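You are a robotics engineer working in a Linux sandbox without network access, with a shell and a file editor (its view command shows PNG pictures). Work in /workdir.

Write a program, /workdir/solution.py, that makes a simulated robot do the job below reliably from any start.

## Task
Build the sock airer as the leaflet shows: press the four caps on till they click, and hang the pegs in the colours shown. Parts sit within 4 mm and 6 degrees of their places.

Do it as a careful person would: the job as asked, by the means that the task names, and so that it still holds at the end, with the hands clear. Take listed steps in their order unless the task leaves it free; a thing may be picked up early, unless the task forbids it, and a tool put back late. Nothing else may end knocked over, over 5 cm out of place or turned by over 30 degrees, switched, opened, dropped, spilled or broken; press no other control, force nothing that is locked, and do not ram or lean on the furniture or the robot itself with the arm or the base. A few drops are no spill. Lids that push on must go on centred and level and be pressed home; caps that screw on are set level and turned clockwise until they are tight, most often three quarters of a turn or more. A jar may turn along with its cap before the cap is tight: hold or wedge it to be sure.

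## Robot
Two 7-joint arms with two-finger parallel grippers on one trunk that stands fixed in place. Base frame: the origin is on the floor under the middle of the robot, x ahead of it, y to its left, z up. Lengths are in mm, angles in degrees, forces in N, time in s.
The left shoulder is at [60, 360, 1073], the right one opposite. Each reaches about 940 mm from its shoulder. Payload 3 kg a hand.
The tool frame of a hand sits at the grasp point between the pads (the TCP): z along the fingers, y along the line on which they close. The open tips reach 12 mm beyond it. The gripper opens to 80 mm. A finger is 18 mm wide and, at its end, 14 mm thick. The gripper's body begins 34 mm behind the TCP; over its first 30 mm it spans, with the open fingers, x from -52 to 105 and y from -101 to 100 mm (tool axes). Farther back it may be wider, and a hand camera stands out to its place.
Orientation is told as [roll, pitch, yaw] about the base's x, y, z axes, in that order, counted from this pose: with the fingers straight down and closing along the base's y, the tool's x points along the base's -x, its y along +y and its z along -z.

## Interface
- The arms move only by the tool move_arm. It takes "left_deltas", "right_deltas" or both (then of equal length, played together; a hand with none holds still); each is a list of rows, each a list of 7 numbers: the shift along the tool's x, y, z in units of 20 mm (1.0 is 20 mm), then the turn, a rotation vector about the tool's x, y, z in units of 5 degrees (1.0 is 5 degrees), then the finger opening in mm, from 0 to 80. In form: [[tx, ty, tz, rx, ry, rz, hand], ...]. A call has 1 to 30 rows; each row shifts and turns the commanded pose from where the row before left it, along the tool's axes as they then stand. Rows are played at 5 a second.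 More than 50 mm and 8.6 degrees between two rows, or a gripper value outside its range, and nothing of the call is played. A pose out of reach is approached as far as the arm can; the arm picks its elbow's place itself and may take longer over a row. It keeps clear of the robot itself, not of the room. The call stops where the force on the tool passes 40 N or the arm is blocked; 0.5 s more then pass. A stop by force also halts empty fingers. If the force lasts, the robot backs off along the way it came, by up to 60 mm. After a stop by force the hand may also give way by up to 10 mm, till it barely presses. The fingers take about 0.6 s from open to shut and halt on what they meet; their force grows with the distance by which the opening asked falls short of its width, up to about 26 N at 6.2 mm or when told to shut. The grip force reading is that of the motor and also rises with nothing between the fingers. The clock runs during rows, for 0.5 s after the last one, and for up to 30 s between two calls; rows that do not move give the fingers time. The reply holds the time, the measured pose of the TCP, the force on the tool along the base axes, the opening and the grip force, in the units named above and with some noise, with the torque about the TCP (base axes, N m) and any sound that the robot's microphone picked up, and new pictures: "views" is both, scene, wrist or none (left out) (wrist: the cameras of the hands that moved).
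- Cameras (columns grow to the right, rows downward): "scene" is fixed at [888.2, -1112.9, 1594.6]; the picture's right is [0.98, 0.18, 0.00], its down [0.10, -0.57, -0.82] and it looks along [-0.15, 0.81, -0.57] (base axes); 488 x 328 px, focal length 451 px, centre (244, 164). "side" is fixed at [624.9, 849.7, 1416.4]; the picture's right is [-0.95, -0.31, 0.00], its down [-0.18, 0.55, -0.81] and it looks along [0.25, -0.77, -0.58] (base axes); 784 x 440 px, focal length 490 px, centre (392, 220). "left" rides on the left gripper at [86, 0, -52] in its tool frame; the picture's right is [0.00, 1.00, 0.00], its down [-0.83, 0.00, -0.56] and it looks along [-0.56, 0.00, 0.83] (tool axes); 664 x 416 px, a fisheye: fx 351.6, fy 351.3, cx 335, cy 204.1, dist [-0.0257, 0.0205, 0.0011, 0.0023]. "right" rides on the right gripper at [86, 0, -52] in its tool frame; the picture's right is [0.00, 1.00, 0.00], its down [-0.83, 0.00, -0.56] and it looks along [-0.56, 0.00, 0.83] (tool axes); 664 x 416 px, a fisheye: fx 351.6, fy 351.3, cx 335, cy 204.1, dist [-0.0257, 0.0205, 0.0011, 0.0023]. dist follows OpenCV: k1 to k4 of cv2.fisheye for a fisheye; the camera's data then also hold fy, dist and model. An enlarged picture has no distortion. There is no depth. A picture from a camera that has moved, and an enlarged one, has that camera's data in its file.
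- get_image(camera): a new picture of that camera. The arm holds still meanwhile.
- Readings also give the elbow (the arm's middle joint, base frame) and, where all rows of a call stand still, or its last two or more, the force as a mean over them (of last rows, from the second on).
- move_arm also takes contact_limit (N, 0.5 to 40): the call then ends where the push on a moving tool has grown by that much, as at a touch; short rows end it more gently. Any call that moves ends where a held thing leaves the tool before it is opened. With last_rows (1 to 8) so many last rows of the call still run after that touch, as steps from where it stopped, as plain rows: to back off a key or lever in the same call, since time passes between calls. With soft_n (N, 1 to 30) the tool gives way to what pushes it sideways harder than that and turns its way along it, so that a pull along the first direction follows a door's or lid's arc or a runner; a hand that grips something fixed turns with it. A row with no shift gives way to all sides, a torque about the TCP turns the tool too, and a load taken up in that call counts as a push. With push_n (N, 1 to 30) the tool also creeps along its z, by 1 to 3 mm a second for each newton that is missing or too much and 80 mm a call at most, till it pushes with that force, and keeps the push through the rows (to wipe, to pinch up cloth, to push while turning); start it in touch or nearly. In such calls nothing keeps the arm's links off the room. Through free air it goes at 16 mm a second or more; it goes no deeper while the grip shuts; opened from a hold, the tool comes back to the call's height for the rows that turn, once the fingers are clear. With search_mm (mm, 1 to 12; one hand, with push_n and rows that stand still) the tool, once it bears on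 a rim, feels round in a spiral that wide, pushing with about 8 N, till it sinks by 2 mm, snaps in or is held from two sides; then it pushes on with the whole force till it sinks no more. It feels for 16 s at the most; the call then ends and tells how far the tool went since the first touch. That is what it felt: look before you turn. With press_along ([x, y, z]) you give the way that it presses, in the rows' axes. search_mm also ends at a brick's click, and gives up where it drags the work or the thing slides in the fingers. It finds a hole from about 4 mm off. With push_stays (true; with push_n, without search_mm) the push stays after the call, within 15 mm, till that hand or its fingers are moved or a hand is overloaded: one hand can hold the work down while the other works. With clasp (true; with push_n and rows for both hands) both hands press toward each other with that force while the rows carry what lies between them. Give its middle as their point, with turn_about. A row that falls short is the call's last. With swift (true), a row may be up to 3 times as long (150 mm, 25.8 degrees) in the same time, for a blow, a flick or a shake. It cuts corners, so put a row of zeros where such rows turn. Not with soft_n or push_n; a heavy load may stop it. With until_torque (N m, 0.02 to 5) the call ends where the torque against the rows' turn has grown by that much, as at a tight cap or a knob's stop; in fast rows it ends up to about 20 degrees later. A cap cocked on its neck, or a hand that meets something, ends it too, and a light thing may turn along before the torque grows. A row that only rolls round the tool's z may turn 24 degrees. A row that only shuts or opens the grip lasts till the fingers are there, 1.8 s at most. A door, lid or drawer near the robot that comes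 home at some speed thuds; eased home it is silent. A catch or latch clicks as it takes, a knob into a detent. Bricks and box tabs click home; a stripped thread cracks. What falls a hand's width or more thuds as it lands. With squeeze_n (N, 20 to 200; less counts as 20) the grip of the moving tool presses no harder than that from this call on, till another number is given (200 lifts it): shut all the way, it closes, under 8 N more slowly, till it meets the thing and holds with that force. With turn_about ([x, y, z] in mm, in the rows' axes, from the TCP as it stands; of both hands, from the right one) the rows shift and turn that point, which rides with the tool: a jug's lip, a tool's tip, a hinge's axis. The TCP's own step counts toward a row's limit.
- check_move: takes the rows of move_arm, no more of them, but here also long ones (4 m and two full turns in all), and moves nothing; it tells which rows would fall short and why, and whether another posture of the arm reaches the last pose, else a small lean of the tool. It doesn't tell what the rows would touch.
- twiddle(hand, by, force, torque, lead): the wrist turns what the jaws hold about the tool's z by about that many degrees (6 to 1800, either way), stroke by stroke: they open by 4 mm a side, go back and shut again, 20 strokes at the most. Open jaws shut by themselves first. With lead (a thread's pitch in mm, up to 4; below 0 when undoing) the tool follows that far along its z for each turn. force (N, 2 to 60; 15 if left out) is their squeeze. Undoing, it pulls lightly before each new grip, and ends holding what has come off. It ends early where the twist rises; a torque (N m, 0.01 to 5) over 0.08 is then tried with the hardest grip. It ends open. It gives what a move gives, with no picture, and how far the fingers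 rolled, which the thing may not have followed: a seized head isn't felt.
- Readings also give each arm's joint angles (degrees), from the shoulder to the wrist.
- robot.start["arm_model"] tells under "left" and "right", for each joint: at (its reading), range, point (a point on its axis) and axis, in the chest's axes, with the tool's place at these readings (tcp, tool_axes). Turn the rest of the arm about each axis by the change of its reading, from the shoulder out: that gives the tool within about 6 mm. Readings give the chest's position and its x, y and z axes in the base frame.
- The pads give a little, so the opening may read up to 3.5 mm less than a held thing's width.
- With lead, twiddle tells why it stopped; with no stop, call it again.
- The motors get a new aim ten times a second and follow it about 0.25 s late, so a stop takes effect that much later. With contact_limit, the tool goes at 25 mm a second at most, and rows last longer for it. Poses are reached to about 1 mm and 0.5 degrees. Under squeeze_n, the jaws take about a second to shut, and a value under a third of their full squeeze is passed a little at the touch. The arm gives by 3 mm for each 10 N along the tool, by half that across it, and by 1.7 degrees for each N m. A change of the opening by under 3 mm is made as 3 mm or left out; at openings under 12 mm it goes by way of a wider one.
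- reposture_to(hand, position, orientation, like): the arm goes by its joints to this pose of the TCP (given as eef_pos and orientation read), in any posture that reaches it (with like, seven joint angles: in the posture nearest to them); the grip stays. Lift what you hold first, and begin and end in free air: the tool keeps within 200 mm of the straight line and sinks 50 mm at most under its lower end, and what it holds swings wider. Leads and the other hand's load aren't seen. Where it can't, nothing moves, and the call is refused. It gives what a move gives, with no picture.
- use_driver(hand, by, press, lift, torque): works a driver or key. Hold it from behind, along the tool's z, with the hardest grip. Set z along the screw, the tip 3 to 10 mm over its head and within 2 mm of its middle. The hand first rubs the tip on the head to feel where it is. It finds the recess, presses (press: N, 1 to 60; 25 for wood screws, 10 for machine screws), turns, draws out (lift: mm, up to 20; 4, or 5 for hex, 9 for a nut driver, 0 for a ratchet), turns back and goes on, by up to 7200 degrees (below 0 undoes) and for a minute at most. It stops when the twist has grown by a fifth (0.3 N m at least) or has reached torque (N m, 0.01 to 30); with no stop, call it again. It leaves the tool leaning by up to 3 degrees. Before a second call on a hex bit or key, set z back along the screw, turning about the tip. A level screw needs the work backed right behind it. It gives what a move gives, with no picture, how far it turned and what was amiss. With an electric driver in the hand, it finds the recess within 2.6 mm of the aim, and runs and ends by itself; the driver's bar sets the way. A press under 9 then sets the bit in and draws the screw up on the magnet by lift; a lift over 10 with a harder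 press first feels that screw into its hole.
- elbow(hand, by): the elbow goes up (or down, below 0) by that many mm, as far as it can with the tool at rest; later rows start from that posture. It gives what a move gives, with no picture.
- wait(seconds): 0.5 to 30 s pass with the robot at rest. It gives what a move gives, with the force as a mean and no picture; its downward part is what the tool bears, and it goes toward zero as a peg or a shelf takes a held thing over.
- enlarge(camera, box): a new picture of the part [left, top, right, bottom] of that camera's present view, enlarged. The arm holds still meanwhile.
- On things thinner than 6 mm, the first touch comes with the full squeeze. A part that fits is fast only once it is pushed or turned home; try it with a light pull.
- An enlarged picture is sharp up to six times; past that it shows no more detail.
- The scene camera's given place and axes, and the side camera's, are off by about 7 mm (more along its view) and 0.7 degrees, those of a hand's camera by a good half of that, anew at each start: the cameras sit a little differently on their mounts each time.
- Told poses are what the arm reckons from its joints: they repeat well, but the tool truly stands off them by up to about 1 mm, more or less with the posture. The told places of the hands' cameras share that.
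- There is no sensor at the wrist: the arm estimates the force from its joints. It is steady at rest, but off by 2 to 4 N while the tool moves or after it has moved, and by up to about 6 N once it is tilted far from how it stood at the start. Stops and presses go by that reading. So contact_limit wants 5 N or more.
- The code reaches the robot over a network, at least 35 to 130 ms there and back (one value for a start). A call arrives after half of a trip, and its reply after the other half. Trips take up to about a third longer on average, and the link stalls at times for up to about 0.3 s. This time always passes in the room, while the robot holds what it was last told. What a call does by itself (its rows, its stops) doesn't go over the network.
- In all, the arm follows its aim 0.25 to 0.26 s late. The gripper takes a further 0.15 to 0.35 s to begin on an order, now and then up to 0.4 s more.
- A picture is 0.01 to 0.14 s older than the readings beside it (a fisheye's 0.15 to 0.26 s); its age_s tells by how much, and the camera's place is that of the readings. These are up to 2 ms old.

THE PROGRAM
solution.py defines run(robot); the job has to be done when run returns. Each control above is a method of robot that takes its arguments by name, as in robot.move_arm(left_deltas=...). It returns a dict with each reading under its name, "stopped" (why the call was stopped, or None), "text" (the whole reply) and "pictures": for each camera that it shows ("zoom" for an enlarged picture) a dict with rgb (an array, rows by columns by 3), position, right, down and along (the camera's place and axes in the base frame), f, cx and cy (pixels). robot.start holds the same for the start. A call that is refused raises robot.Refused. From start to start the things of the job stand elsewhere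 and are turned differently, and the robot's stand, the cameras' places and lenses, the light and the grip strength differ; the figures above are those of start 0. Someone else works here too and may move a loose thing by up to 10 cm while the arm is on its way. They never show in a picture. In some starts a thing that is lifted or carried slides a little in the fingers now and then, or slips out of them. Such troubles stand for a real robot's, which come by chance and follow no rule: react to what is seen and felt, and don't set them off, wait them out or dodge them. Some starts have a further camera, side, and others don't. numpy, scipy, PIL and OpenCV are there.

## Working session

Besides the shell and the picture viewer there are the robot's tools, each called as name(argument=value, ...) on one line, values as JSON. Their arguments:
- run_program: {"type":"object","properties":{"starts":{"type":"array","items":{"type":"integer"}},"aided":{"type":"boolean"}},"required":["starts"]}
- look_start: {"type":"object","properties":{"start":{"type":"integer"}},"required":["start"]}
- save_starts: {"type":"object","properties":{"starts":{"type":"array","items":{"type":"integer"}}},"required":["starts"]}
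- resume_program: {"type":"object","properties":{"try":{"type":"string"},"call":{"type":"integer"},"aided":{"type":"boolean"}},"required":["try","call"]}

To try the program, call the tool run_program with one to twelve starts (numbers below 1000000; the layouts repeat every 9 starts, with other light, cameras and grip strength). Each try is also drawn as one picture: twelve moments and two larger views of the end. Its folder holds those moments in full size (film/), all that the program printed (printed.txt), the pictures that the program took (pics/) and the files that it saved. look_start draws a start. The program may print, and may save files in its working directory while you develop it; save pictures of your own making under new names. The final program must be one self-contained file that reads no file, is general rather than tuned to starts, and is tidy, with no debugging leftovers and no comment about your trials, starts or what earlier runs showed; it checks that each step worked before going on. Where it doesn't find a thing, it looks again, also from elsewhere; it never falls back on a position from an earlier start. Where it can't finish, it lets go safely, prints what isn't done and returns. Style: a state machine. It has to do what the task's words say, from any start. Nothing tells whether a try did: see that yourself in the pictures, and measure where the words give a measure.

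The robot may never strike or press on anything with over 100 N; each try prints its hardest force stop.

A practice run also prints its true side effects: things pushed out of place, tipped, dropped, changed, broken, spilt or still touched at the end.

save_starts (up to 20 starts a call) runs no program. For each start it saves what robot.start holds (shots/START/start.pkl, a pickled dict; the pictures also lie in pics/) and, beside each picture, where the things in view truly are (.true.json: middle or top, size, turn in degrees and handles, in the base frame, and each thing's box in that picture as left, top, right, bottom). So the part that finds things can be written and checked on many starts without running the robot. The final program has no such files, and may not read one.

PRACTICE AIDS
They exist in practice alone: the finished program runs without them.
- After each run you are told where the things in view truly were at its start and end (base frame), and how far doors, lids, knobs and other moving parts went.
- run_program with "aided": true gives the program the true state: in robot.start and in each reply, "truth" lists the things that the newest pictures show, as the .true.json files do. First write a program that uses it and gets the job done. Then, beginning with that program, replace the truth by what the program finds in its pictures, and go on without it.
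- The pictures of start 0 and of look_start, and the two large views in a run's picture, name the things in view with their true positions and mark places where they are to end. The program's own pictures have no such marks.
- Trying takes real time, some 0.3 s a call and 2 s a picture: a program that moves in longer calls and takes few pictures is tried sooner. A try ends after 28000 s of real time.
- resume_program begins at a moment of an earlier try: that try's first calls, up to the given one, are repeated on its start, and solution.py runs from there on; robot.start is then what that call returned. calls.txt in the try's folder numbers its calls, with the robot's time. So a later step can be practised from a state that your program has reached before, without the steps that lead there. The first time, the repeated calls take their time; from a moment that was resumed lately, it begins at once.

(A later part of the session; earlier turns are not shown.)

```bash
cd /workdir/src; cat d_vision.py e_arm.py
```

```text
# --------------------------------------------------------------------------
# Pictures, and fitting shapes to their edges
# --------------------------------------------------------------------------

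def tones(rgb):
    """log(R/G), log(B/G) and log brightness: shade changes only the last."""
    logs = np.log(np.maximum(rgb, 0) + 2)
    return np.stack([logs[..., 0] - logs[..., 1], logs[..., 2] - logs[..., 1], logs[..., 1]], -1)


def likeness(tone, colour):
    """Near 1 where the tone (less the table's) has that colour, near 0 elsewhere."""
    red, blue, spread = COLOURS[colour]
    off = np.hypot(tone[..., 0] - red, tone[..., 1] - blue) / spread
    return 1 / (1 + off ** 4)


class Lens:
    """Maps points to pixels for a camera at a pose (x right, y down, z ahead)."""

    def __init__(self, picture, pose):
        self.pose, self.eye = pose, pose[:3, 3]
        self.size = np.array(picture["rgb"].shape[1::-1])
        self.focus = np.array([picture["f"], picture.get("fy", picture["f"])])
        self.centre = np.array([picture["cx"], picture["cy"]]) - 0.5
        self.bend = picture["dist"] if picture.get("model") == "fisheye" else None

    def depth(self, points):
        return (points - self.eye) @ self.pose[:3, 2]

    def pixels(self, points):
        local = (np.asarray(points, float) - self.eye) @ self.pose[:3, :3]
        if self.bend is None:
            return self.centre + self.focus * local[..., :2] / np.maximum(local[..., 2:], 1.0)
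        side = np.linalg.norm(local[..., :2], axis=-1, keepdims=True) + 1e-9
        angle = np.minimum(np.arctan2(side, local[..., 2:]), 1.5)
        angle = angle * (1 + sum(k * angle ** (2 * i + 2) for i, k in enumerate(self.bend)))
        return self.centre + self.focus * local[..., :2] * angle / side

    def rays(self, pixels):
        flat = (np.asarray(pixels, float) - self.centre) / self.focus
        if self.bend is not None:
            bent = np.linalg.norm(flat, axis=-1, keepdims=True) + 1e-9
            angle = bent
            for _ in range(6):
                angle = bent / (1 + sum(k * angle ** (2 * i + 2) for i, k in enumerate(self.bend)))
            flat = flat * np.tan(angle) / bent
        return unit(np.concatenate([flat, np.ones_like(flat[..., :1])], -1) @ self.pose[:3, :3].T)

    def on_level(self, pixels, z):
        rays = self.rays(pixels)
        return self.eye + rays * (z - self.eye[2]) / np.minimum(rays[..., 2:], -1e-6)

    def frames(self, pixels, margin=0.0):
        return np.all((pixels >= margin) & (pixels <= self.size - 1 - margin), axis=-1)


class View(Lens):
    """A picture with its camera, the table's tone in it, and the hand that is in the way."""

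    def __init__(self, picture, pose, table_tone, hand=()):
        super().__init__(picture, pose)
        self.rgb = picture["rgb"].astype(np.float32)
        self.table_tone, self.hand = table_tone, list(hand)

    def sample(self, pixels, image=None):
        pixels = np.asarray(pixels, np.float32)
        rows = pixels.reshape(len(pixels), -1, 2)
        image = self.rgb if image is None else image
        values = cv2.remap(image, rows[..., 0], rows[..., 1], cv2.INTER_LINEAR, borderMode=cv2.BORDER_REPLICATE)
        return values.reshape(pixels.shape[:-1] + image.shape[2:])

    def tone_image(self, blur=1.0):
        return tones(cv2.GaussianBlur(self.rgb, (0, 0), blur)) - self.table_tone.astype(np.float32)


@dataclass
class Fit:
    pose: np.ndarray
    support: float = 0.0     # the share of the visible edge points that lie on an edge
    seen: int = 0            # how many edge points were visible
    ends: float = 0.0        # the support among the points that fix the part along the frame's x

    def good(self, support=0.55, seen=25):
        return self.support >= support and self.seen >= seen


def outline(view, shape, pose, spacing=4.0):
    """Points of the shape on its outline in this view, and the outward ways in the picture."""
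    hulls, points, normals = [], [np.zeros((0, 3))], [np.zeros((0, 2))]
    for solid in shape.solids:
        world = place(pose, solid)
        if view.depth(world).min() < 8:
            continue
        pixels = view.pixels(world)
        order = cv2.convexHull(pixels.astype(np.float32), returnPoints=False)[:, 0]
        if len(order) < 3:
            continue
        loop = np.r_[order, order[:1]]
        steps = np.diff(pixels[loop], axis=0)
        lengths = np.linalg.norm(steps, axis=1) + 1e-9
        run = np.r_[0, np.cumsum(lengths)]
        at = np.arange(spacing / 2, run[-1], max(spacing, run[-1] / 250))
        index = np.searchsorted(run, at) - 1
        share = ((at - run[index]) / lengths[index])[:, None]
        points.append(solid[loop[index]] * (1 - share) + solid[loop[index + 1]] * share)
        out = unit(steps)[:, ::-1] * (1, -1)
        out *= np.sign(np.sum(out * (pixels[order] - pixels[order].mean(0)), axis=1, keepdims=True))
        normals.append(out[index])
        hulls.append((out, np.sum(out * pixels[order], axis=1)))
    points, normals = np.vstack(points), np.vstack(normals)
    beyond = view.pixels(place(pose, points)) + 1.5 * normals
    free = np.ones(len(points), bool)
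    for out, limits in hulls:
        free &= np.any(beyond @ out.T > limits, axis=1)
    return points[free], normals[free]


def edge_points(view, shape, pose, blockers):
    """The shape's visible edge points, their outward ways, and which of them are creases."""
    points, normals = outline(view, shape, pose)
    creases = shape.creases
    at = place(pose, creases[:, :3])
    facing = np.sum(unit(view.eye - at) * (creases[:, 6:] @ pose[:3, :3].T), axis=1) > 0.2
    creases, at = creases[facing], at[facing]
    tangents = np.cross(creases[:, 3:6], creases[:, 6:]) @ pose[:3, :3].T
    across = unit(view.pixels(at + 0.1 * tangents) - view.pixels(at))[:, ::-1] * (1, -1)
    outward = view.pixels(at + 0.1 * creases[:, 3:6] @ pose[:3, :3].T) - view.pixels(at)
    across *= np.sign(np.sum(across * outward, axis=1, keepdims=True))
    is_crease = np.r_[np.zeros(len(points), bool), np.ones(len(creases), bool)]
    points, normals = np.vstack([points, creases[:, :3]]), np.vstack([normals, across])
    world = place(pose, points)
    visible = view.frames(view.pixels(world), 6) & (view.depth(world) > 8)
    visible[visible] = ~blockers.hide(view.eye, world[visible], 1.0)
    return points[visible], normals[visible], is_crease[visible]


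def edge_candidates(view, pixels, normals, is_crease, colour, reach):
    """Along each normal: the places of edges, and how well each suits the part's edge."""
    steps = np.arange(-reach - 6, reach + 7)
    line = pixels[:, None] + steps[:, None] * normals[:, None]
    tangents = (normals[:, ::-1] * (1, -1))[:, None]
    profile = np.mean([view.sample(line + s * tangents) for s in (-2.4, -1.2, 0, 1.2, 2.4)], axis=0)
    smooth = cv2.GaussianBlur(profile, (7, 1), 1.0)
    slope = np.linalg.norm(np.gradient(smooth, axis=1), axis=2)
    means = tones(cv2.blur(profile, (3, 1))) - view.table_tone
    inside, outside = np.roll(means, 3, axis=1), np.roll(means, -3, axis=1)
    darker = np.clip((inside[..., 2] - outside[..., 2]) / 0.3, 0, 1)
    contrast = np.clip(np.linalg.norm(inside - outside, axis=2) / 0.25, 0, 1)
    if colour is None:
        suits = darker
    else:
        own, other = likeness(inside, colour), likeness(outside, colour)
        change = np.clip(own - other, 0, 1)
        suits = np.where(is_crease[:, None], own * np.maximum(darker, 0.6 * change),
                         np.maximum(change * contrast, 0.3 * own * contrast))
    left, right = np.roll(slope, 1, axis=1), np.roll(slope, -1, axis=1)
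    peak = (slope >= left) & (slope > right) & (np.abs(steps) <= reach) & view.frames(line, 3)
    strongest = cv2.dilate(slope, np.ones((1, 9), np.uint8))
    suits = suits * peak * (slope / (strongest + 1e-6)) ** 2 * slope / (slope + 0.02 * smooth.mean(2) + 0.3)
    return steps + 0.5 * (left - right) / np.minimum(left - 2 * slope + right, -1e-6) * peak, suits


def fit_shape(sights, colour, pose, slack, reach=5.0, frame=np.eye(3), pivot=None, blockers=()):
    """Moves a part from its guessed pose till its edges lie on those of the pictures.

    sights are pairs of a view and a shape; slack says how far the part may shift along
    and turn about the axes of frame; reach is how far an edge is sought.
    """
    pivot = place(pose, sights[0][1].centre) if pivot is None else pivot
    slack = np.asarray(slack, float)

    def moved(change):
        axes = Rotation.from_rotvec(frame @ np.radians(change[3:] * slack[3:])).as_matrix()
        return pose_of(pivot + frame @ (change[:3] * slack[:3]) - axes @ pivot, axes) @ pose

    change, result = np.zeros(6), Fit(pose)
    for span in np.geomspace(reach, 0.7, 7):
        now, rows = moved(change), []
        nudged = [moved(change + 1e-3 * e) for e in np.eye(6)]
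        for view, shape in sights:
            points, normals, is_crease = edge_points(view, shape, now, Boxes(view.hand + list(blockers)))
            if not len(points):
                continue
            pixels = view.pixels(place(now, points))
            scale = view.focus[0] / view.depth(place(now, points))
            window = np.maximum(span * scale, 2.5)
            places, suits = edge_candidates(view, pixels, normals, is_crease, colour, int(min(window.max(), 90)))
            best = np.argmax(suits * np.exp(-(places / window[:, None]) ** 2), axis=1)
            pick = np.arange(len(points)), best
            slopes = [np.sum((view.pixels(place(p, points)) - pixels) * normals, axis=1) * 1e3 for p in nudged]
            unit_error = np.maximum(0.25 * span * scale, 0.6)
            rows.append(np.c_[np.c_[np.array(slopes).T, places[pick]] / unit_error[:, None], suits[pick]])
        if sum(len(r) for r in rows) < 8:
            return Fit(pose)
        rows = np.vstack(rows)
        slopes, offsets, suits = rows[:, :6], rows[:, 6], rows[:, 7]
        step = np.zeros(6)
        for width in (4.0, 2.0, 1.5, 1.0, 1.0):
            weights = suits / (1 + ((offsets - slopes @ step) / width) ** 2) ** 2
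            step = np.linalg.solve((slopes.T * weights) @ slopes + np.eye(6), (slopes.T * weights) @ offsets - change)
        change = change + step
        hits = (np.abs(offsets - slopes @ step) < 2.2) & (suits > 0.08)
        result = Fit(moved(change), hits.mean(), len(hits), np.average(hits, weights=slopes[:, 0] ** 4 + 1e-9))
    return result


def coverage(view, shape, pose, colour, blockers=()):
    """How much more of the part's colour lies just within its outline than just beyond it."""
    points, normals, is_crease = edge_points(view, shape, pose, Boxes(view.hand + list(blockers)))
    world, normals = place(pose, points[~is_crease]), normals[~is_crease]
    if len(world) < 5:
        return 0.0
    pixels, step = view.pixels(world), normals * (view.focus[0] / view.depth(world))[:, None]
    inside, outside = (likeness(tones(np.mean([view.sample(pixels + mm * step) for mm in band], axis=0))
                                - view.table_tone, colour) for band in ((-3, -4, -5), (3, 4, 5)))
    return float(np.mean(np.maximum(inside - outside, 0)))

# --------------------------------------------------------------------------
# Driving an arm
# --------------------------------------------------------------------------

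ROW_SHIFT, ROW_TURN, MOST_ROWS = 42.0, 8.0, 30
IN_HAND = (4, 0.4, 4, 0.7, 6, 0.7)      # the freedom of a held part, in the tool's axes
SLIDES = sorted(grid((0, -6, 6), (0, 6), (0, -8, 8, -18, 18)), key=np.linalg.norm)


def between(start, end, share):
    change = Rotation.from_matrix(start[:3, :3].T @ end[:3, :3]).as_rotvec()
    return pose_of(start[:3, 3] + share * (end[:3, 3] - start[:3, 3]),
                   start[:3, :3] @ Rotation.from_rotvec(share * change).as_matrix())


def paced(path, step, turning=ROW_TURN):
    """Cuts a path into rows of at most that step, which start and end gently."""
    spans = [max(shift / step, angle / turning, 1e-6) for shift, angle in map(apart, path, path[1:])]
    run = np.r_[0, np.cumsum(spans)]
    speeds = np.ones(max(1, int(np.ceil(run[-1]))))
    if step > 15:
        speeds = np.r_[0.5, speeds[1:], 0.6, 0.25]
    poses = []
    for at in np.cumsum(speeds) / speeds.sum() * run[-1]:
        k = min(np.searchsorted(run, at), len(spans)) - 1
        poses.append(between(path[k], path[k + 1], (at - run[k]) / spans[k]))
    return poses


def picture_pose(picture):
    axes = np.c_[picture["right"], picture["down"], picture["along"]]
    return pose_of(picture["position"], Rotation.from_matrix(axes).as_matrix())


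class Arm:
    """One arm with its hand and the camera on it."""

    def __init__(self, robot, name):
        self.robot, self.name, self.side = robot, name, 1 if name == "left" else -1
        chest = pose_of(robot.start["chest position"], np.array(robot.start["chest axes"]).T)
        self.kinematics = Kinematics(robot.start["arm_model"][name], chest, -self.side)
        self.clicked = False
        self.read(robot.start)
        self.asked = self.opening
        picture = robot.start["pictures"].get(name) or self.snap()
        self.mount = inverse(self.pose) @ picture_pose(picture)         # the camera, as told
        self.mount_error, self.calibrated = np.eye(4), False
        self.table_tone = np.zeros(3)
        self.load, self.hold, self.span = None, None, 0.0               # a held part, its place and width in the hand

    @property
    def parking(self):
        return pose_of((430, self.side * 480, 1080), hand_axes(0))

    @property
    def parked(self):
        return apart(self.pose, self.parking)[0] < 30

    def read(self, reply):
        name = self.name
        axes = Rotation.from_euler("xyz", reply[name + "_orientation"], degrees=True).as_matrix()
        self.pose = pose_of(reply[name + "_eef_pos"], axes @ FINGERS_DOWN)
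        self.joints = np.array(reply[name + "_joint angles"], float)
        self.opening = reply[name + "_grip_width"]
        self.clicked |= any(sound in str(reply.get("heard")) for sound in ("click", "snap"))
        return reply

    def follow(self, path, step=ROW_SHIFT, rest=0, opening=None, turning=ROW_TURN, **options):
        """Plays a path from the present pose, then sets the fingers and rests; gives the last reply."""
        poses = [self.pose] + paced([self.pose] + list(path), step, turning)
        rows = []
        for before, after in zip(poses, poses[1:]):
            change = inverse(before) @ after
            turning = Rotation.from_matrix(change[:3, :3]).as_rotvec(degrees=True)
            rows.append([*change[:3, 3] / 20, *turning / 5, self.still_row()[6]])
        self.asked = self.asked if opening is None else opening
        return self.play(rows + [self.still_row()] * rest, **options)

    def still_row(self):
        return [0.0] * 6 + [float(np.clip(self.asked, 0, 80))]

    def play(self, rows, **options):
        for chunk in np.array_split(np.array(rows), -(-len(rows) // MOST_ROWS)):
            reply = self.read(self.robot.move_arm(**{self.name + "_deltas": chunk.tolist()}, **options))
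            if reply["stopped"]:
                break
        if self.load:
            self.load.pose = self.pose @ self.hold
        return reply

    def go(self, *path, step=ROW_SHIFT, rest=0, opening=None):
        """A move through free air, which has to arrive."""
        stopped = self.follow(path, step, rest, opening)["stopped"]
        self.check_load()
        shift, angle = apart(self.pose, path[-1])
        if stopped or shift > 20 or angle > 5:
            raise Trouble(f"the {self.name} arm did not arrive: {stopped or 'out of reach'}")

    def settle(self, pose, tolerance=0.5):
        for _ in range(3):
            shift, angle = apart(self.pose, pose)
            if shift < tolerance and angle < tolerance:
                break
            self.go(pose, step=10)

    def feel(self, pose, limit=8.0, step=5.0):
        """Moves slowly till there or till something pushes back; gives the reply."""
        reply = self.follow([pose], step, contact_limit=limit)
        self.check_load()
        return reply

    def press(self, limits):
        """Presses straight down, harder each time, till something clicks."""
        for limit in limits:
            if not self.clicked:
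                self.feel(raised(self.pose, -40), limit, step=1.5)

    def grip(self, opening, rest=1):
        self.asked = opening
        return self.play([self.still_row()] * rest)

    def holds(self, width):
        return width - 4.5 < self.opening < width + 1.5

    def still_holds(self):
        return self.opening > 0.4 * self.span

    def check_load(self):
        if self.load and not self.still_holds():
            raise Trouble(f"the {self.load.kind} has slipped from the {self.name} hand")

    def snap(self):
        return self.robot.get_image(camera=self.name)["pictures"][self.name]

    def view_of(self, picture):
        told = pose_of(place(self.pose, self.mount[:3, 3]), picture_pose(picture)[:3, :3])
        camera = self.pose @ self.mount_error @ inverse(self.pose) @ told
        return View(picture, camera, self.table_tone, placed_boxes(self.pose, hand_boxes(self.opening)))

    def look(self):
        view = self.view_of(self.snap())
        self.check_load()
        return view

    def enlarge(self, corners):
        reply = self.robot.enlarge(camera=self.name, box=[int(v) for v in corners])
        return self.view_of(reply["pictures"]["zoom"])

    def calibrate(self):
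        """Finds how the camera really sits, from pictures of the fingers at two openings."""
        sights = []
        for opening in (30, 80):
            self.grip(opening, rest=3)
            sights.append((View(self.snap(), self.mount, np.zeros(3)), finger_shape(self.opening)))
        frame, eye = self.mount[:3, :3], self.mount[:3, 3]
        fits = [fit_shape(sights, None, pose_of(frame @ guess), (2.5, 2.5, 4, 0.25, 0.25, 0.25), 3, frame, eye)
                for guess in grid((0, -3, 3), (0, -3, 3), (0, -5, 5))]
        best = max(fits, key=lambda fit: fit.support)
        self.calibrated = best.good(0.6)
        if self.calibrated:
            self.mount_error = inverse(best.pose)

    def find_load(self, view, blockers):
        """Sees how the held part really sits between the fingers; small slides are the likelier."""
        load, found = self.load, []
        for dx, dz, swing in SLIDES:
            guess = self.pose @ pose_of((dx, 0, dz), turn(Y, swing)) @ self.hold
            fit = fit_shape([(view, load.shape)], load.colour, guess, IN_HAND, 4, self.pose[:3, :3], self.pose[:3, 3],
                            blockers)
            shift, angle = apart(fit.pose @ inverse(self.hold), self.pose)
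            found.append((fit.support * fit.good(0) - min(0.03 * shift + 0.015 * angle, 0.2), fit))
            if found[-1][0] > 0.8:
                break
        _, best = max(found, key=lambda item: item[0])
        if not best.good(0.45):
            raise Trouble(f"the {load.kind} sits badly in the {self.name} hand")
        load.pose, self.hold = best.pose, inverse(self.pose) @ best.pose
```

```bash
cd /workdir/src; cat f_finding.py
```

```text
# --------------------------------------------------------------------------
# Finding the parts on the table
# --------------------------------------------------------------------------

CELL = 2.5
MAP_CORNER = np.array([470.0, -720.0])
MAP_SIZE = (264, 576)
MAP_CELLS = MAP_CORNER + CELL * np.moveaxis(np.indices(MAP_SIZE), 0, -1)
FLAT = (10, 10, 0.01, 0.01, 0.01, 6)       # the freedom of a part that lies on the table
FREE = (10, 10, 10, 8, 8, 8)
ACROSS = (5, 5, 1.5, 2, 2, 4)              # in a camera's axes
UPRIGHT = (10, 10, 0.01, 0.01, 0.01, 0.01)
LEANING = (10, 10, 0.01, 1, 1, 0.01)       # a peg has play in the block


def cells_of(points):
    """The map's row and column under each point."""
    cells = np.rint((np.asarray(points)[..., :2] - MAP_CORNER) / CELL).astype(int)
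    return tuple(np.moveaxis(np.clip(cells, 0, np.subtract(MAP_SIZE, 1)), -1, 0))


class Sight:
    """A view's tones, and how far it sees before the hand or a known thing is in the way."""

    def __init__(self, view, blockers):
        self.view, self.tone = view, view.tone_image(0.7)
        self.pixels = np.dstack(np.meshgrid(*[np.arange(1, n, 3) for n in view.size]))
        self.rays = view.rays(self.pixels)
        self.range = self.range_to(view.hand + list(blockers))

    def range_to(self, boxes):
        hits = Boxes(boxes).first_hit(self.view.eye, self.rays.reshape(-1, 3), 1.5)
        return hits.reshape(self.rays.shape[:2]).astype(np.float32)

    def at(self, image, pixels):
        """The nearest values in an image of any scale."""
        columns, rows = np.moveaxis(np.clip((pixels + 0.5) / self.view.size, 0, 0.9999), -1, 0)
        return image[(rows * image.shape[0]).astype(int), (columns * image.shape[1]).astype(int)]

    def sees(self, points, pixels):
        in_front = np.linalg.norm(points - self.view.eye, axis=-1) < self.at(self.range, pixels) + 2
        return in_front & self.view.frames(pixels, 1)

    def weight(self, points, pixels):
        """How much this view's word counts at these points."""
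        offsets = self.view.eye - points
        return self.sees(points, pixels) * (400 * np.maximum(offsets[..., 2], 0) / np.sum(offsets ** 2, axis=-1)) ** 3


class TableMap:
    """The table as seen from straight above, put together from several views."""

    def __init__(self, views, blockers=()):
        self.views, self.blockers = views, list(blockers)
        self.sights = [Sight(view, blockers) for view in views]
        self.levels = {}
        self.seen = self.weight() > 1e-3
        self.bare = opened(self.seen & (self.colour("table", TABLE) > 0.3), 9)
        if not self.bare.any():
            raise Trouble("the table is not in view")
        _, labels = cv2.connectedComponents(opened(self.bare | ~self.seen, 5))
        self.bare &= labels == np.bincount(labels[self.bare > 0]).argmax()
        self.table = cv2.fillConvexPoly(np.zeros(MAP_SIZE, np.uint8), cv2.convexHull(cv2.findNonZero(self.bare)), 1)

    def level(self, z):
        """For each view, the tones on this level and how much they count."""
        if z not in self.levels:
            points = np.dstack([MAP_CELLS, np.full(MAP_SIZE, z)])
            self.levels[z] = []
            for sight in self.sights:
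                pixels = sight.view.pixels(points)
                tone, weight = sight.view.sample(pixels, sight.tone), sight.weight(points, pixels)
                self.levels[z].append((tone, weight.astype(np.float32)))
        return self.levels[z]

    def weight(self, z=TABLE):
        return sum(weight for _, weight in self.level(z))

    def colour(self, name, z):
        return sum(likeness(tone, name) * weight for tone, weight in self.level(z)) / (self.weight(z) + 1e-9)

    def guesses(self, kind, colour, resting, count):
        """The poses at which the part's footprint best covers its colour."""
        corners = place(resting, SHAPES[kind].corners)
        standing = kind == "peg" and resting[2, 2] > 0.9
        level = TABLE + (corners[:, 2].max() - 8 if standing else min(corners[:, 2].max() * 0.6, 10))
        picture = self.colour(colour, round(level)).astype(np.float32)
        reach = int(np.linalg.norm(corners[:, :2], axis=1).max() / CELL) + 7
        is_round = kind in ("cap", "peg") and abs(resting[2, 2]) > 0.9
        yaws = [0] if is_round else np.arange(-90, 90, min(30, 180 / round(reach / 1.4)))
        scores = []
        for yaw in yaws:
            hull = cv2.convexHull(np.rint(16 * (corners @ turn(UP, yaw).T / CELL + reach)[:, 1::-1]).astype(np.int32))
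            inside = cv2.fillConvexPoly(np.zeros((2 * reach + 1,) * 2, np.uint8), hull, 1, shift=4)
            away, depth = (cv2.distanceTransform(mask, cv2.DIST_L2, 3) for mask in (1 - inside, inside))
            core, fringe = depth > 1.2, (away > 1.5) & (away < 4.5)
            scores.append(cv2.filter2D(picture, -1, core / core.sum() - fringe / fringe.sum(), borderType=0))
        best, which = np.max(scores, axis=0) * self.table, np.argmax(scores, axis=0)
        peaks = np.argwhere((best == cv2.dilate(best, np.ones((9, 9), np.uint8))) & (best > 0.2))
        peaks = sorted(map(tuple, peaks), key=lambda cell: -best[cell])[:count]
        ends = (0,) if is_round or kind in ("base", "rail", "bar") else (0, 180)
        return [flat_pose(*MAP_CELLS[cell], TABLE, yaws[which[cell]] + end) @ resting for cell in peaks for end in ends]

    def sight_weights(self, part):
        """How well each view shows the part."""
        return np.array([sight.weight(part.skin, sight.view.pixels(part.skin)).mean() for sight in self.sights])

    def examine(self, part, reach=7.0):
        """Fits the part in the views that show it well, and marks how sure it is, from 0 to 1."""
        weights = np.sqrt(self.sight_weights(part))
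        chosen = [k for k in np.argsort(-weights)[:2] if weights[k] >= 0.4 * weights.max()]
        fits = [refit(part, self.views[k], reach, self.blockers) for k in chosen]
        marks = [(fit.support + coverage(self.views[k], visible_shape(part), fit.pose, part.colour, self.blockers)) / 2
                 for k, fit in zip(chosen, fits)]
        weights = weights[chosen] * [fit.seen for fit in fits] + 1e-9
        part.pose = fits[int(np.argmax(marks * weights))].pose
        return np.average(marks, weights=weights)

    def find(self, kind, colour, count, resting):
        """Parts of this kind with their marks; false ones may be among them."""
        parts = [Part(kind, colour, guess) for guess in self.guesses(kind, colour, resting, count + 4)]
        return [(part, self.examine(part)) for part in parts]

    def cloud(self, colour, known):
        """The points in space that have this colour in every view that shows them, known parts aside."""
        cells, heights = MAP_CELLS[::2, ::2][self.table[::2, ::2] > 0], TABLE + np.arange(4, 240, 6)
        points = np.c_[np.repeat(cells, len(heights), axis=0), np.tile(heights, len(cells))]
        votes = np.zeros(len(points), int)
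        inner = cv2.erode(self.table, np.ones((9, 9), np.uint8), borderValue=0)
        for sight in self.sights:
            pixels = sight.view.pixels(points)
            alike = cv2.dilate(opened(likeness(sight.tone, colour) > 0.3, 3), np.ones((3, 3), np.uint8))
            on_table = sight.view.on_level(sight.pixels, TABLE)
            telling = inner[cells_of(on_table)] & (sight.range_to(known) > 2e3)
            seen = sight.sees(points, pixels)
            keep = (sight.at(alike, pixels) > 0) | ~seen
            points, votes = points[keep], (votes + (seen & sight.at(telling, pixels)))[keep]
        return points[votes >= 2]

    def free_guesses(self, kind, points):
        """Poses of a part along the line that runs through most of these points."""
        if len(points) < 5:
            return []
        shape, chance = SHAPES[kind], np.random.default_rng(0)
        points = chance.permutation(points)[:1500]
        starts, ends = chance.choice(points, (2, 600))
        ways, offsets = unit(ends - starts), points - ((starts + ends) / 2)[:, None]
        along = np.einsum("kna,ka->kn", offsets, ways)
        within = (np.sum(offsets ** 2, axis=2) - along ** 2 < (shape.width / 2 + 3) ** 2) & (np.abs(along) < shape.length / 2)
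        inliers = points[within[np.argmax(within.sum(1) * np.any(ways, axis=1))]]
        if len(inliers) < 5:
            return []
        centre = inliers.mean(0)
        way = np.linalg.svd(inliers - centre, full_matrices=False)[2][0]
        along = (points - centre) @ way
        along = along[np.sum((points - centre) ** 2, axis=1) - along ** 2 < (shape.width / 2 + 3) ** 2]
        low, high = np.percentile(along[np.abs(along) < shape.length], (1, 99))
        middles = {round(at / 8) * 8 for at in (low + shape.length / 2, (low + high) / 2, high - shape.length / 2)}
        lying = RESTING[kind][kind in ("cap", "peg")][:3, :3]
        level = turn(UP, heading(way)) @ turn(Y, angle_between(way, UP) - 90)
        spins = ([turn(X, roll) for roll in (0, -35, 35, 90)] if kind in ("rail", "bar") else
                 [turn(UP, end) @ turn(X, roll) for end in (0, 180) for roll in ((0, 45) if kind == "leg" else (0,))])
        return [pose_of(centre + middle * way, level @ spin @ lying) @ pose_of(-shape.centre)
                for middle in middles for spin in spins]

    def examine_in_space(self, part):
        """Fits the part in its best views at once, which tells its height too, and marks it."""
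        weights = self.sight_weights(part)
        views = [self.views[k] for k in np.argsort(-weights)[:4] if weights[k] > 0.05 * weights.max()]
        if len(views) < 2:
            return 0.0 if part.askew else self.examine(part)
        shape = visible_shape(part)
        part.pose = fit_shape([(view, shape) for view in views], part.colour, part.pose, FREE if part.askew else FLAT, 10,
                              blockers=self.blockers).pose
        fits = [fit_shape([(view, shape)], part.colour, part.pose, (0.5, 0.5, 0.5, 0.2, 0.2, 0.2), 1.5,
                          blockers=self.blockers) for view in views]
        marks = [fit.support + coverage(view, shape, part.pose, part.colour, self.blockers) for view, fit in zip(views, fits)]
        return np.average(marks, weights=[fit.seen + 1e-9 for fit in fits]) / 2

    def is_gone(self, part):
        """Whether the bare table shows where the part was."""
        bare, total = 0.0, 1e-3
        for sight in self.sights:
            pixels = sight.view.pixels(part.core)
            weights = sight.weight(part.core, pixels)
            bare, total = bare + weights @ likeness(sight.at(sight.tone, pixels), "table"), total + weights.sum()
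        return bare / total > 0.45

    def ground(self):
        """How far each cell is from the table's edge or the leaflet, and boxes round the leaflet."""
        light = sum(tone[..., 2] * weight for tone, weight in self.level(TABLE)) > 0
        _, labels = cv2.connectedComponents(opened(self.table & self.seen & ~self.bare, 17))
        walls = []
        for label in np.flatnonzero(np.bincount(labels[light], minlength=1)[1:] * CELL ** 2 > 12000) + 1:
            cells = MAP_CELLS[labels == label]
            for y in np.arange(cells[:, 1].min(), cells[:, 1].max(), 50):
                xs = cells[np.abs(cells[:, 1] - y - 25) <= 25, 0]
                walls.append(box((xs.min(), xs.max() + 100), (y, y + 50), (TABLE, TABLE + LEAFLET_HEIGHT)))
        to_walls = Boxes(walls).distance(np.dstack([MAP_CELLS, np.full(MAP_SIZE, TABLE + 50)]))
        return np.clip(to_walls, 0, CELL * cv2.distanceTransform(self.table, cv2.DIST_L2, 5)), walls


def opened(mask, size):
    return cv2.morphologyEx(mask.astype(np.uint8), cv2.MORPH_OPEN, np.ones((size, size), np.uint8))


def commonest_tone(view):
    """The tone that most of the table has in this view."""
    points = grid(np.arange(600, 960, 8), np.arange(-550, 550, 8), (TABLE,))
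    pixels = view.pixels(points)
    found = tones(view.sample(pixels[view.frames(pixels) & ~Boxes(view.hand).hide(view.eye, points, 2)]))
    tone = np.median(found, axis=0)
    for _ in range(3):
        tone = np.median(found[np.linalg.norm(found[:, :2] - tone[:2], axis=1) < 0.15], axis=0)
    return tone


def visible_shape(part):
    return PEG_ABOVE_BLOCK if part.in_block else part.shape


def refit(part, view, reach, blockers=()):
    """Fits a loose part in one view, near where it is thought to be."""
    sights = [(view, visible_shape(part))]
    if part.askew:
        return fit_shape(sights, part.colour, part.pose, ACROSS, reach, view.pose[:3, :3], blockers=blockers)
    if part.in_block:
        head = (PEG_NECK + PEG_LENGTH) / 2 * UP
        fit = fit_shape(sights, part.colour, part.pose, LEANING, reach, pivot=place(part.pose, head), blockers=blockers)
        return replace(fit, pose=shifted(part.pose, place(fit.pose, head) - place(part.pose, head)))
    slack = UPRIGHT if part.kind == "cap" and abs(part.pose[2, 2]) > 0.9 else FLAT
    lengthwise = turn(UP, heading(part.pose[:3, part.shape.axis]))
    return fit_shape(sights, part.colour, part.pose, slack, reach, lengthwise, blockers=blockers)


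def refit_closely(part, view, blockers):
    """Fits a part before it is grasped, and tries the poses that are easily mistaken for its own."""
    as_known, poses = refit(part, view, 7, blockers), []
    if part.kind == "cap":
        foot = part.centre - CAP_HEIGHT / 2 * UP
        poses = [flat_pose(*foot, yaw) @ resting
                 for resting, yaws in zip(RESTING["cap"], ([0], range(0, 360, 30), [0])) for yaw in yaws]
    elif part.kind != "peg" and as_known.ends < 0.5:
        poses = [shifted(as_known.pose, by * as_known.pose[:3, part.shape.axis]) for by in range(-105, 110, 14)]

    def merit(fit):
        return fit.seen * (fit.support - 0.6)

    best = max([refit(replace(part, pose=pose), view, 5, blockers) for pose in poses], key=merit, default=as_known)
    return best if merit(best) > merit(as_known) + 4 and best.good(0.7) else as_known


def overlap(a, b):
    """The larger share of either part that lies in the other."""
    return max(np.mean(Boxes(p.boxes).distance(q.core) < 2.5) for p, q in ((a, b), (b, a)))


def block_round(pegs):
    """The peg block, as a box round the pegs that stand in it."""
    centre, size, yaw = cv2.minAreaRect(np.array([peg.pose[:2, 3] for peg in pegs], np.float32))
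    half = np.r_[np.array(size) / 2 + BLOCK_MARGIN, BLOCK_HEIGHT / 2]
    return [(flat_pose(*centre, TABLE + BLOCK_HEIGHT / 2, yaw), half)]


# --------------------------------------------------------------------------
# Reading the leaflet
# --------------------------------------------------------------------------

def plan_windows(view):
    """Windows round the teal patches on paper, the largest first: one is the plan from above."""
    tone = view.tone_image()
    paper = likeness(tone, "white") > 0.3
    _, _, stats, _ = cv2.connectedComponentsWithStats(opened(likeness(tone, "teal") > 0.5, 3))
    windows = []
    for left, top, width, height, area in sorted(stats[1:], key=lambda row: -row[4]):
        middle, half = np.array([left + width / 2, top + height / 2]), 0.85 * max(width, height) + 8
        low, high = np.maximum(middle - half, 0).astype(int), np.minimum(middle + half, view.size).astype(int)
        if area > 80 and paper[low[1]:high[1], low[0]:high[0]].mean() > 0.3:
            windows.append((*low, *high))
    return windows[:3]


def read_plan(view):
    """Each bar's peg colours from left to right, if this view shows the plan; else None."""
    tone = view.tone_image(1.5)
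    inked = opened(tone[..., 2] < np.percentile(tone[..., 2], 85) - 0.35, 7)
    _, labels = cv2.connectedComponents(inked)
    label = labels[view.size[1] // 2, view.size[0] // 2]
    if not label:
        return None
    pixels = np.argwhere(labels == label)[::5, ::-1].astype(np.float32)
    rays = view.rays(pixels)
    up_and_left = np.c_[np.arcsin(rays[:, 2]), np.arctan2(rays[:, 1], rays[:, 0])]
    signs = grid((1, -1), (1, -1))
    corners = pixels[np.argmax(up_and_left / up_and_left.std(0) @ signs.T, axis=0)]
    onto = cv2.getPerspectiveTransform((signs * (TRAY_HALF - 3)).astype(np.float32), corners)

    def colour_at(x, y):
        spots = cv2.perspectiveTransform(ring(4, 0, (x, y), 8)[None, :, :2], onto)[0]
        found = np.median(view.sample(spots, tone), axis=0)
        return max(COLOURS, key=lambda name: likeness(found, name))

    rows = {row: [colour_at(x, y) for y in PEG_HOLES] for row, x in ROWS.items()}
    has_caps = all(colour_at(x, y) == "teal" for x, y in signs * (SOCKET_X, SOCKET_Y))
    return rows if has_caps and set(rows["far"] + rows["near"]) <= set(PEG_COLOURS) else None
```

```bash
cd /workdir/src; cat g_scene.py
```

```text
# --------------------------------------------------------------------------
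# What is known about the table, and the leaflet's steps
# --------------------------------------------------------------------------

SURE, LIKELY = 0.7, 0.52     # the marks at which a part is taken at once, and at which it is taken at all


@dataclass(eq=False)
class Job:
    """One part to be fitted."""
    name: str
    kind: str
    colour: str
    seat: np.ndarray     # where the part belongs, in the base's frame
    on: tuple = ()       # the jobs whose parts carry this one
    part: Part = None    # the part, once it is on
    done: bool = False
    given_up: bool = False


def leaflet_jobs(peg_colours):
    """The leaflet's steps in order; peg_colours gives each bar's colours from left to right."""
    level = TRAY_FLOOR + LEG_SHOULDER
    legs = {(row, side): Job(f"{row} {side} leg", "leg", "white", pose_of((x, y, TRAY_FLOOR)))
            for side, y in SIDES.items() for row, x in ROWS.items()}
    rails = {side: Job(f"{side} rail", "rail", "grey", pose_of((0, y, level + SLAT / 2)),
                       (legs["far", side], legs["near", side])) for side, y in SIDES.items()}
    bars = {row: Job(f"{row} bar", "bar", "wood", flat_pose(x, 0, level + 1.5 * SLAT, 90),
                     (rails["left"], rails["right"])) for row, x in ROWS.items()}
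    caps = [Job(f"{row} {side} cap", "cap", "teal", pose_of((x, SIDES[side], level + 2 * SLAT)), (bars[row],))
            for row, x in ROWS.items() for side in ("left", "right")]
    pegs = [Job(f"{colour} peg {k + 1} of the {row} bar", "peg", colour,
                pose_of((x, y, level + 2 * SLAT - PEG_NECK)), (bars[row],))
            for row, x in ROWS.items() for k, (y, colour) in enumerate(zip(PEG_HOLES, peg_colours[row]))]
    return [*legs.values(), *rails.values(), *bars.values(), *caps, *pegs]


class Scene:
    def __init__(self):
        self.base = None
        self.loose, self.jobs = [], []
        self.block, self.backdrop = [], []
        self.clue = None                      # where a missing part seems to be
        self.ground = np.zeros(MAP_SIZE)      # how far each cell is from the table's edge or the leaflet

    @property
    def next_job(self):
        return next((job for job in self.jobs if not (job.done or job.given_up)), None)

    @property
    def fitted(self):
        return [job.part for job in self.jobs if job.part]

    @property
    def airer(self):
        return [self.base] + self.fitted if self.base else []

    def boxes(self, *without):
        """All that stands on the table."""
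        parts = [part for part in self.airer + self.loose if part not in without]
        return self.block + self.backdrop + [item for part in parts for item in part.boxes]

    def parts_for(self, job):
        return [part for part in self.loose if part.is_like(job)]

    def move_base(self, pose):
        change = pose @ inverse(self.base.pose)
        for part in self.airer + [part for part in self.loose if part.askew and self.is_in_tray(part)]:
            part.pose = change @ part.pose

    @contextmanager
    def airer_at(self, site):
        """Supposes for a moment that the airer stands there."""
        before = self.base.pose
        self.move_base(site)
        yield
        self.move_base(before)

    def goal(self, job, base=None):
        """Where the job's part has to go: as its supports stand, or on a base at that pose."""
        pose = (self.base.pose if base is None else base) @ job.seat
        if base is not None or not job.on or not all(support.part for support in job.on):
            return pose
        if len(job.on) == 1:
            bar = job.on[0].part.pose
            level = flat_pose(*bar[:2, 3], self.goal(job.on[0])[2, 3], heading(bar[:3, 0]))
            return level @ inverse(job.on[0].seat) @ job.seat
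        pins = np.array([self.pin(job, support.part) for support in job.on])
        return flat_pose(*pins.mean(0)[:2], pose[2, 3], heading(pins[0] - pins[1]))

    def pin(self, job, part):
        """Where the pin for a slat stands on this leg, or in this rail."""
        if part.kind == "leg":
            return place(part.pose, (LEG_LENGTH - 15) * UP)
        holes = place(part.pose, grid((SOCKET_X, -SOCKET_X), (0,), (SLAT / 2,)))
        return min(holes, key=lambda hole: np.linalg.norm(hole - place(self.base.pose, job.seat[:3, 3])))

    def find_base(self, views):
        table = TableMap(views, [item for part in self.fitted for item in part.boxes])
        found = table.find("base", "teal", 0, np.eye(4))
        if self.base:
            again = Part("base", "teal", self.base.pose)
            found.append((again, table.examine(again)))
        base, mark = max(found, key=lambda item: item[1], default=(None, 0))
        if mark < 0.4:
            raise Trouble("the base is not to be seen")
        yaw, before = heading(base.pose[:3, 0]), heading(self.base.pose[:3, 0]) if self.fitted else 0
        base.pose = flat_pose(*base.pose[:3, 3], before + wrapped(yaw - before, 180))
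        self.base = self.base or base
        self.move_base(base.pose)

    def take_stock(self, views):
        """Finds the base and the loose parts anew; gives the kinds of those that are missing."""
        self.find_base(views)
        table = TableMap(views, [item for part in self.airer for item in part.boxes])
        known, self.loose, self.clue = self.loose, [], None
        found = [item for (kind, colour), count in self.missing().items()
                 for item in table.find(kind, colour, count, RESTING[kind][0])]
        for part, mark in sorted(found, key=lambda item: -item[1]):
            if mark > SURE and self.missing()[part.kind, part.colour] and self.has_room_for(part):
                self.loose.append(part)
        self.locate_block()
        self.backdrop = []
        self.ground, self.backdrop = TableMap(views, [(pose, half + 3) for pose, half in self.boxes()]).ground()
        self.loose = [part for part in self.loose if self.is_on_table(part)]
        for kind, colour in self.missing().elements():
            found += [item for resting in RESTING[kind][1:] for item in table.find(kind, colour, 0, resting)]
            self.seek(table, Part(kind, colour, np.eye(4), askew=True), [part for part, mark in found if mark > 0.45], known)
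        self.locate_block()
        return list(self.missing().elements())

    def missing(self):
        wanted = Counter((job.kind, job.colour) for job in self.jobs if not (job.part or job.given_up))
        return wanted - Counter((part.kind, part.colour) for part in self.loose)

    def is_on_table(self, part):
        return self.ground[cells_of(part.centre)] > 0

    def has_room_for(self, part):
        return all(overlap(part, other) < (0.3 if part.askew or other.askew else 0.05) for other in self.loose + self.airer)

    def is_in_tray(self, part):
        return np.all(np.abs(place(inverse(self.base.pose), part.core)[:, :2]) < TRAY_HALF, axis=1).any()

    def could_rest(self, part):
        if part.askew:
            plausible = part.off_level > 5 or self.is_in_tray(part)
        else:
            plausible = part.in_block or Boxes(self.block).distance(part.centre) > 0
        return plausible and self.has_room_for(part) and self.is_on_table(part)

    def seek(self, table, wanted, doubtful, known):
        """Looks for a part that is not plainly in view: it may have fallen on something, or be hidden."""
        alike = [part for part in self.loose + self.airer
                 if part.colour == wanted.colour or {part.colour, wanted.colour} == {"white", "grey"}]
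        points = table.cloud(wanted.colour, self.backdrop + [(pose, half + 3) for part in alike for pose, half in part.boxes])
        known = [part for part in known if part.is_like(wanted) and self.has_room_for(part) and not table.is_gone(part)]
        guesses = [replace(part) for part in doubtful + known if part.is_like(wanted)
                   and all(overlap(part, other) < 0.6 for other in self.loose)]
        poses = table.free_guesses(wanted.kind, points) + [part.pose for part in guesses if not part.askew]
        marked = [(part, table.examine_in_space(part)) for part in guesses + [replace(wanted, pose=pose) for pose in poses]]
        marked = [(part, mark - 0.05 * part.askew) for part, mark in marked if self.could_rest(part)]
        part, _ = max(marked + [(part, LIKELY) for part in known + [None]], key=lambda item: item[1])
        if part:
            self.loose.append(part)
        if part and part.askew:
            self.clue = part.centre
        elif not part and len(points) >= 5:
            self.clue = np.median(points, axis=0)

    def forget(self, part):
        self.loose = [other for other in self.loose if other is not part]

    def locate_block(self):
        pegs = [part for part in self.loose if part.in_block]
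        feet = np.array([peg.pose[:3, 3] for peg in pegs])
        if pegs and Boxes(self.block).distance(feet).max() > 0:
            self.block = block_round(pegs)
```

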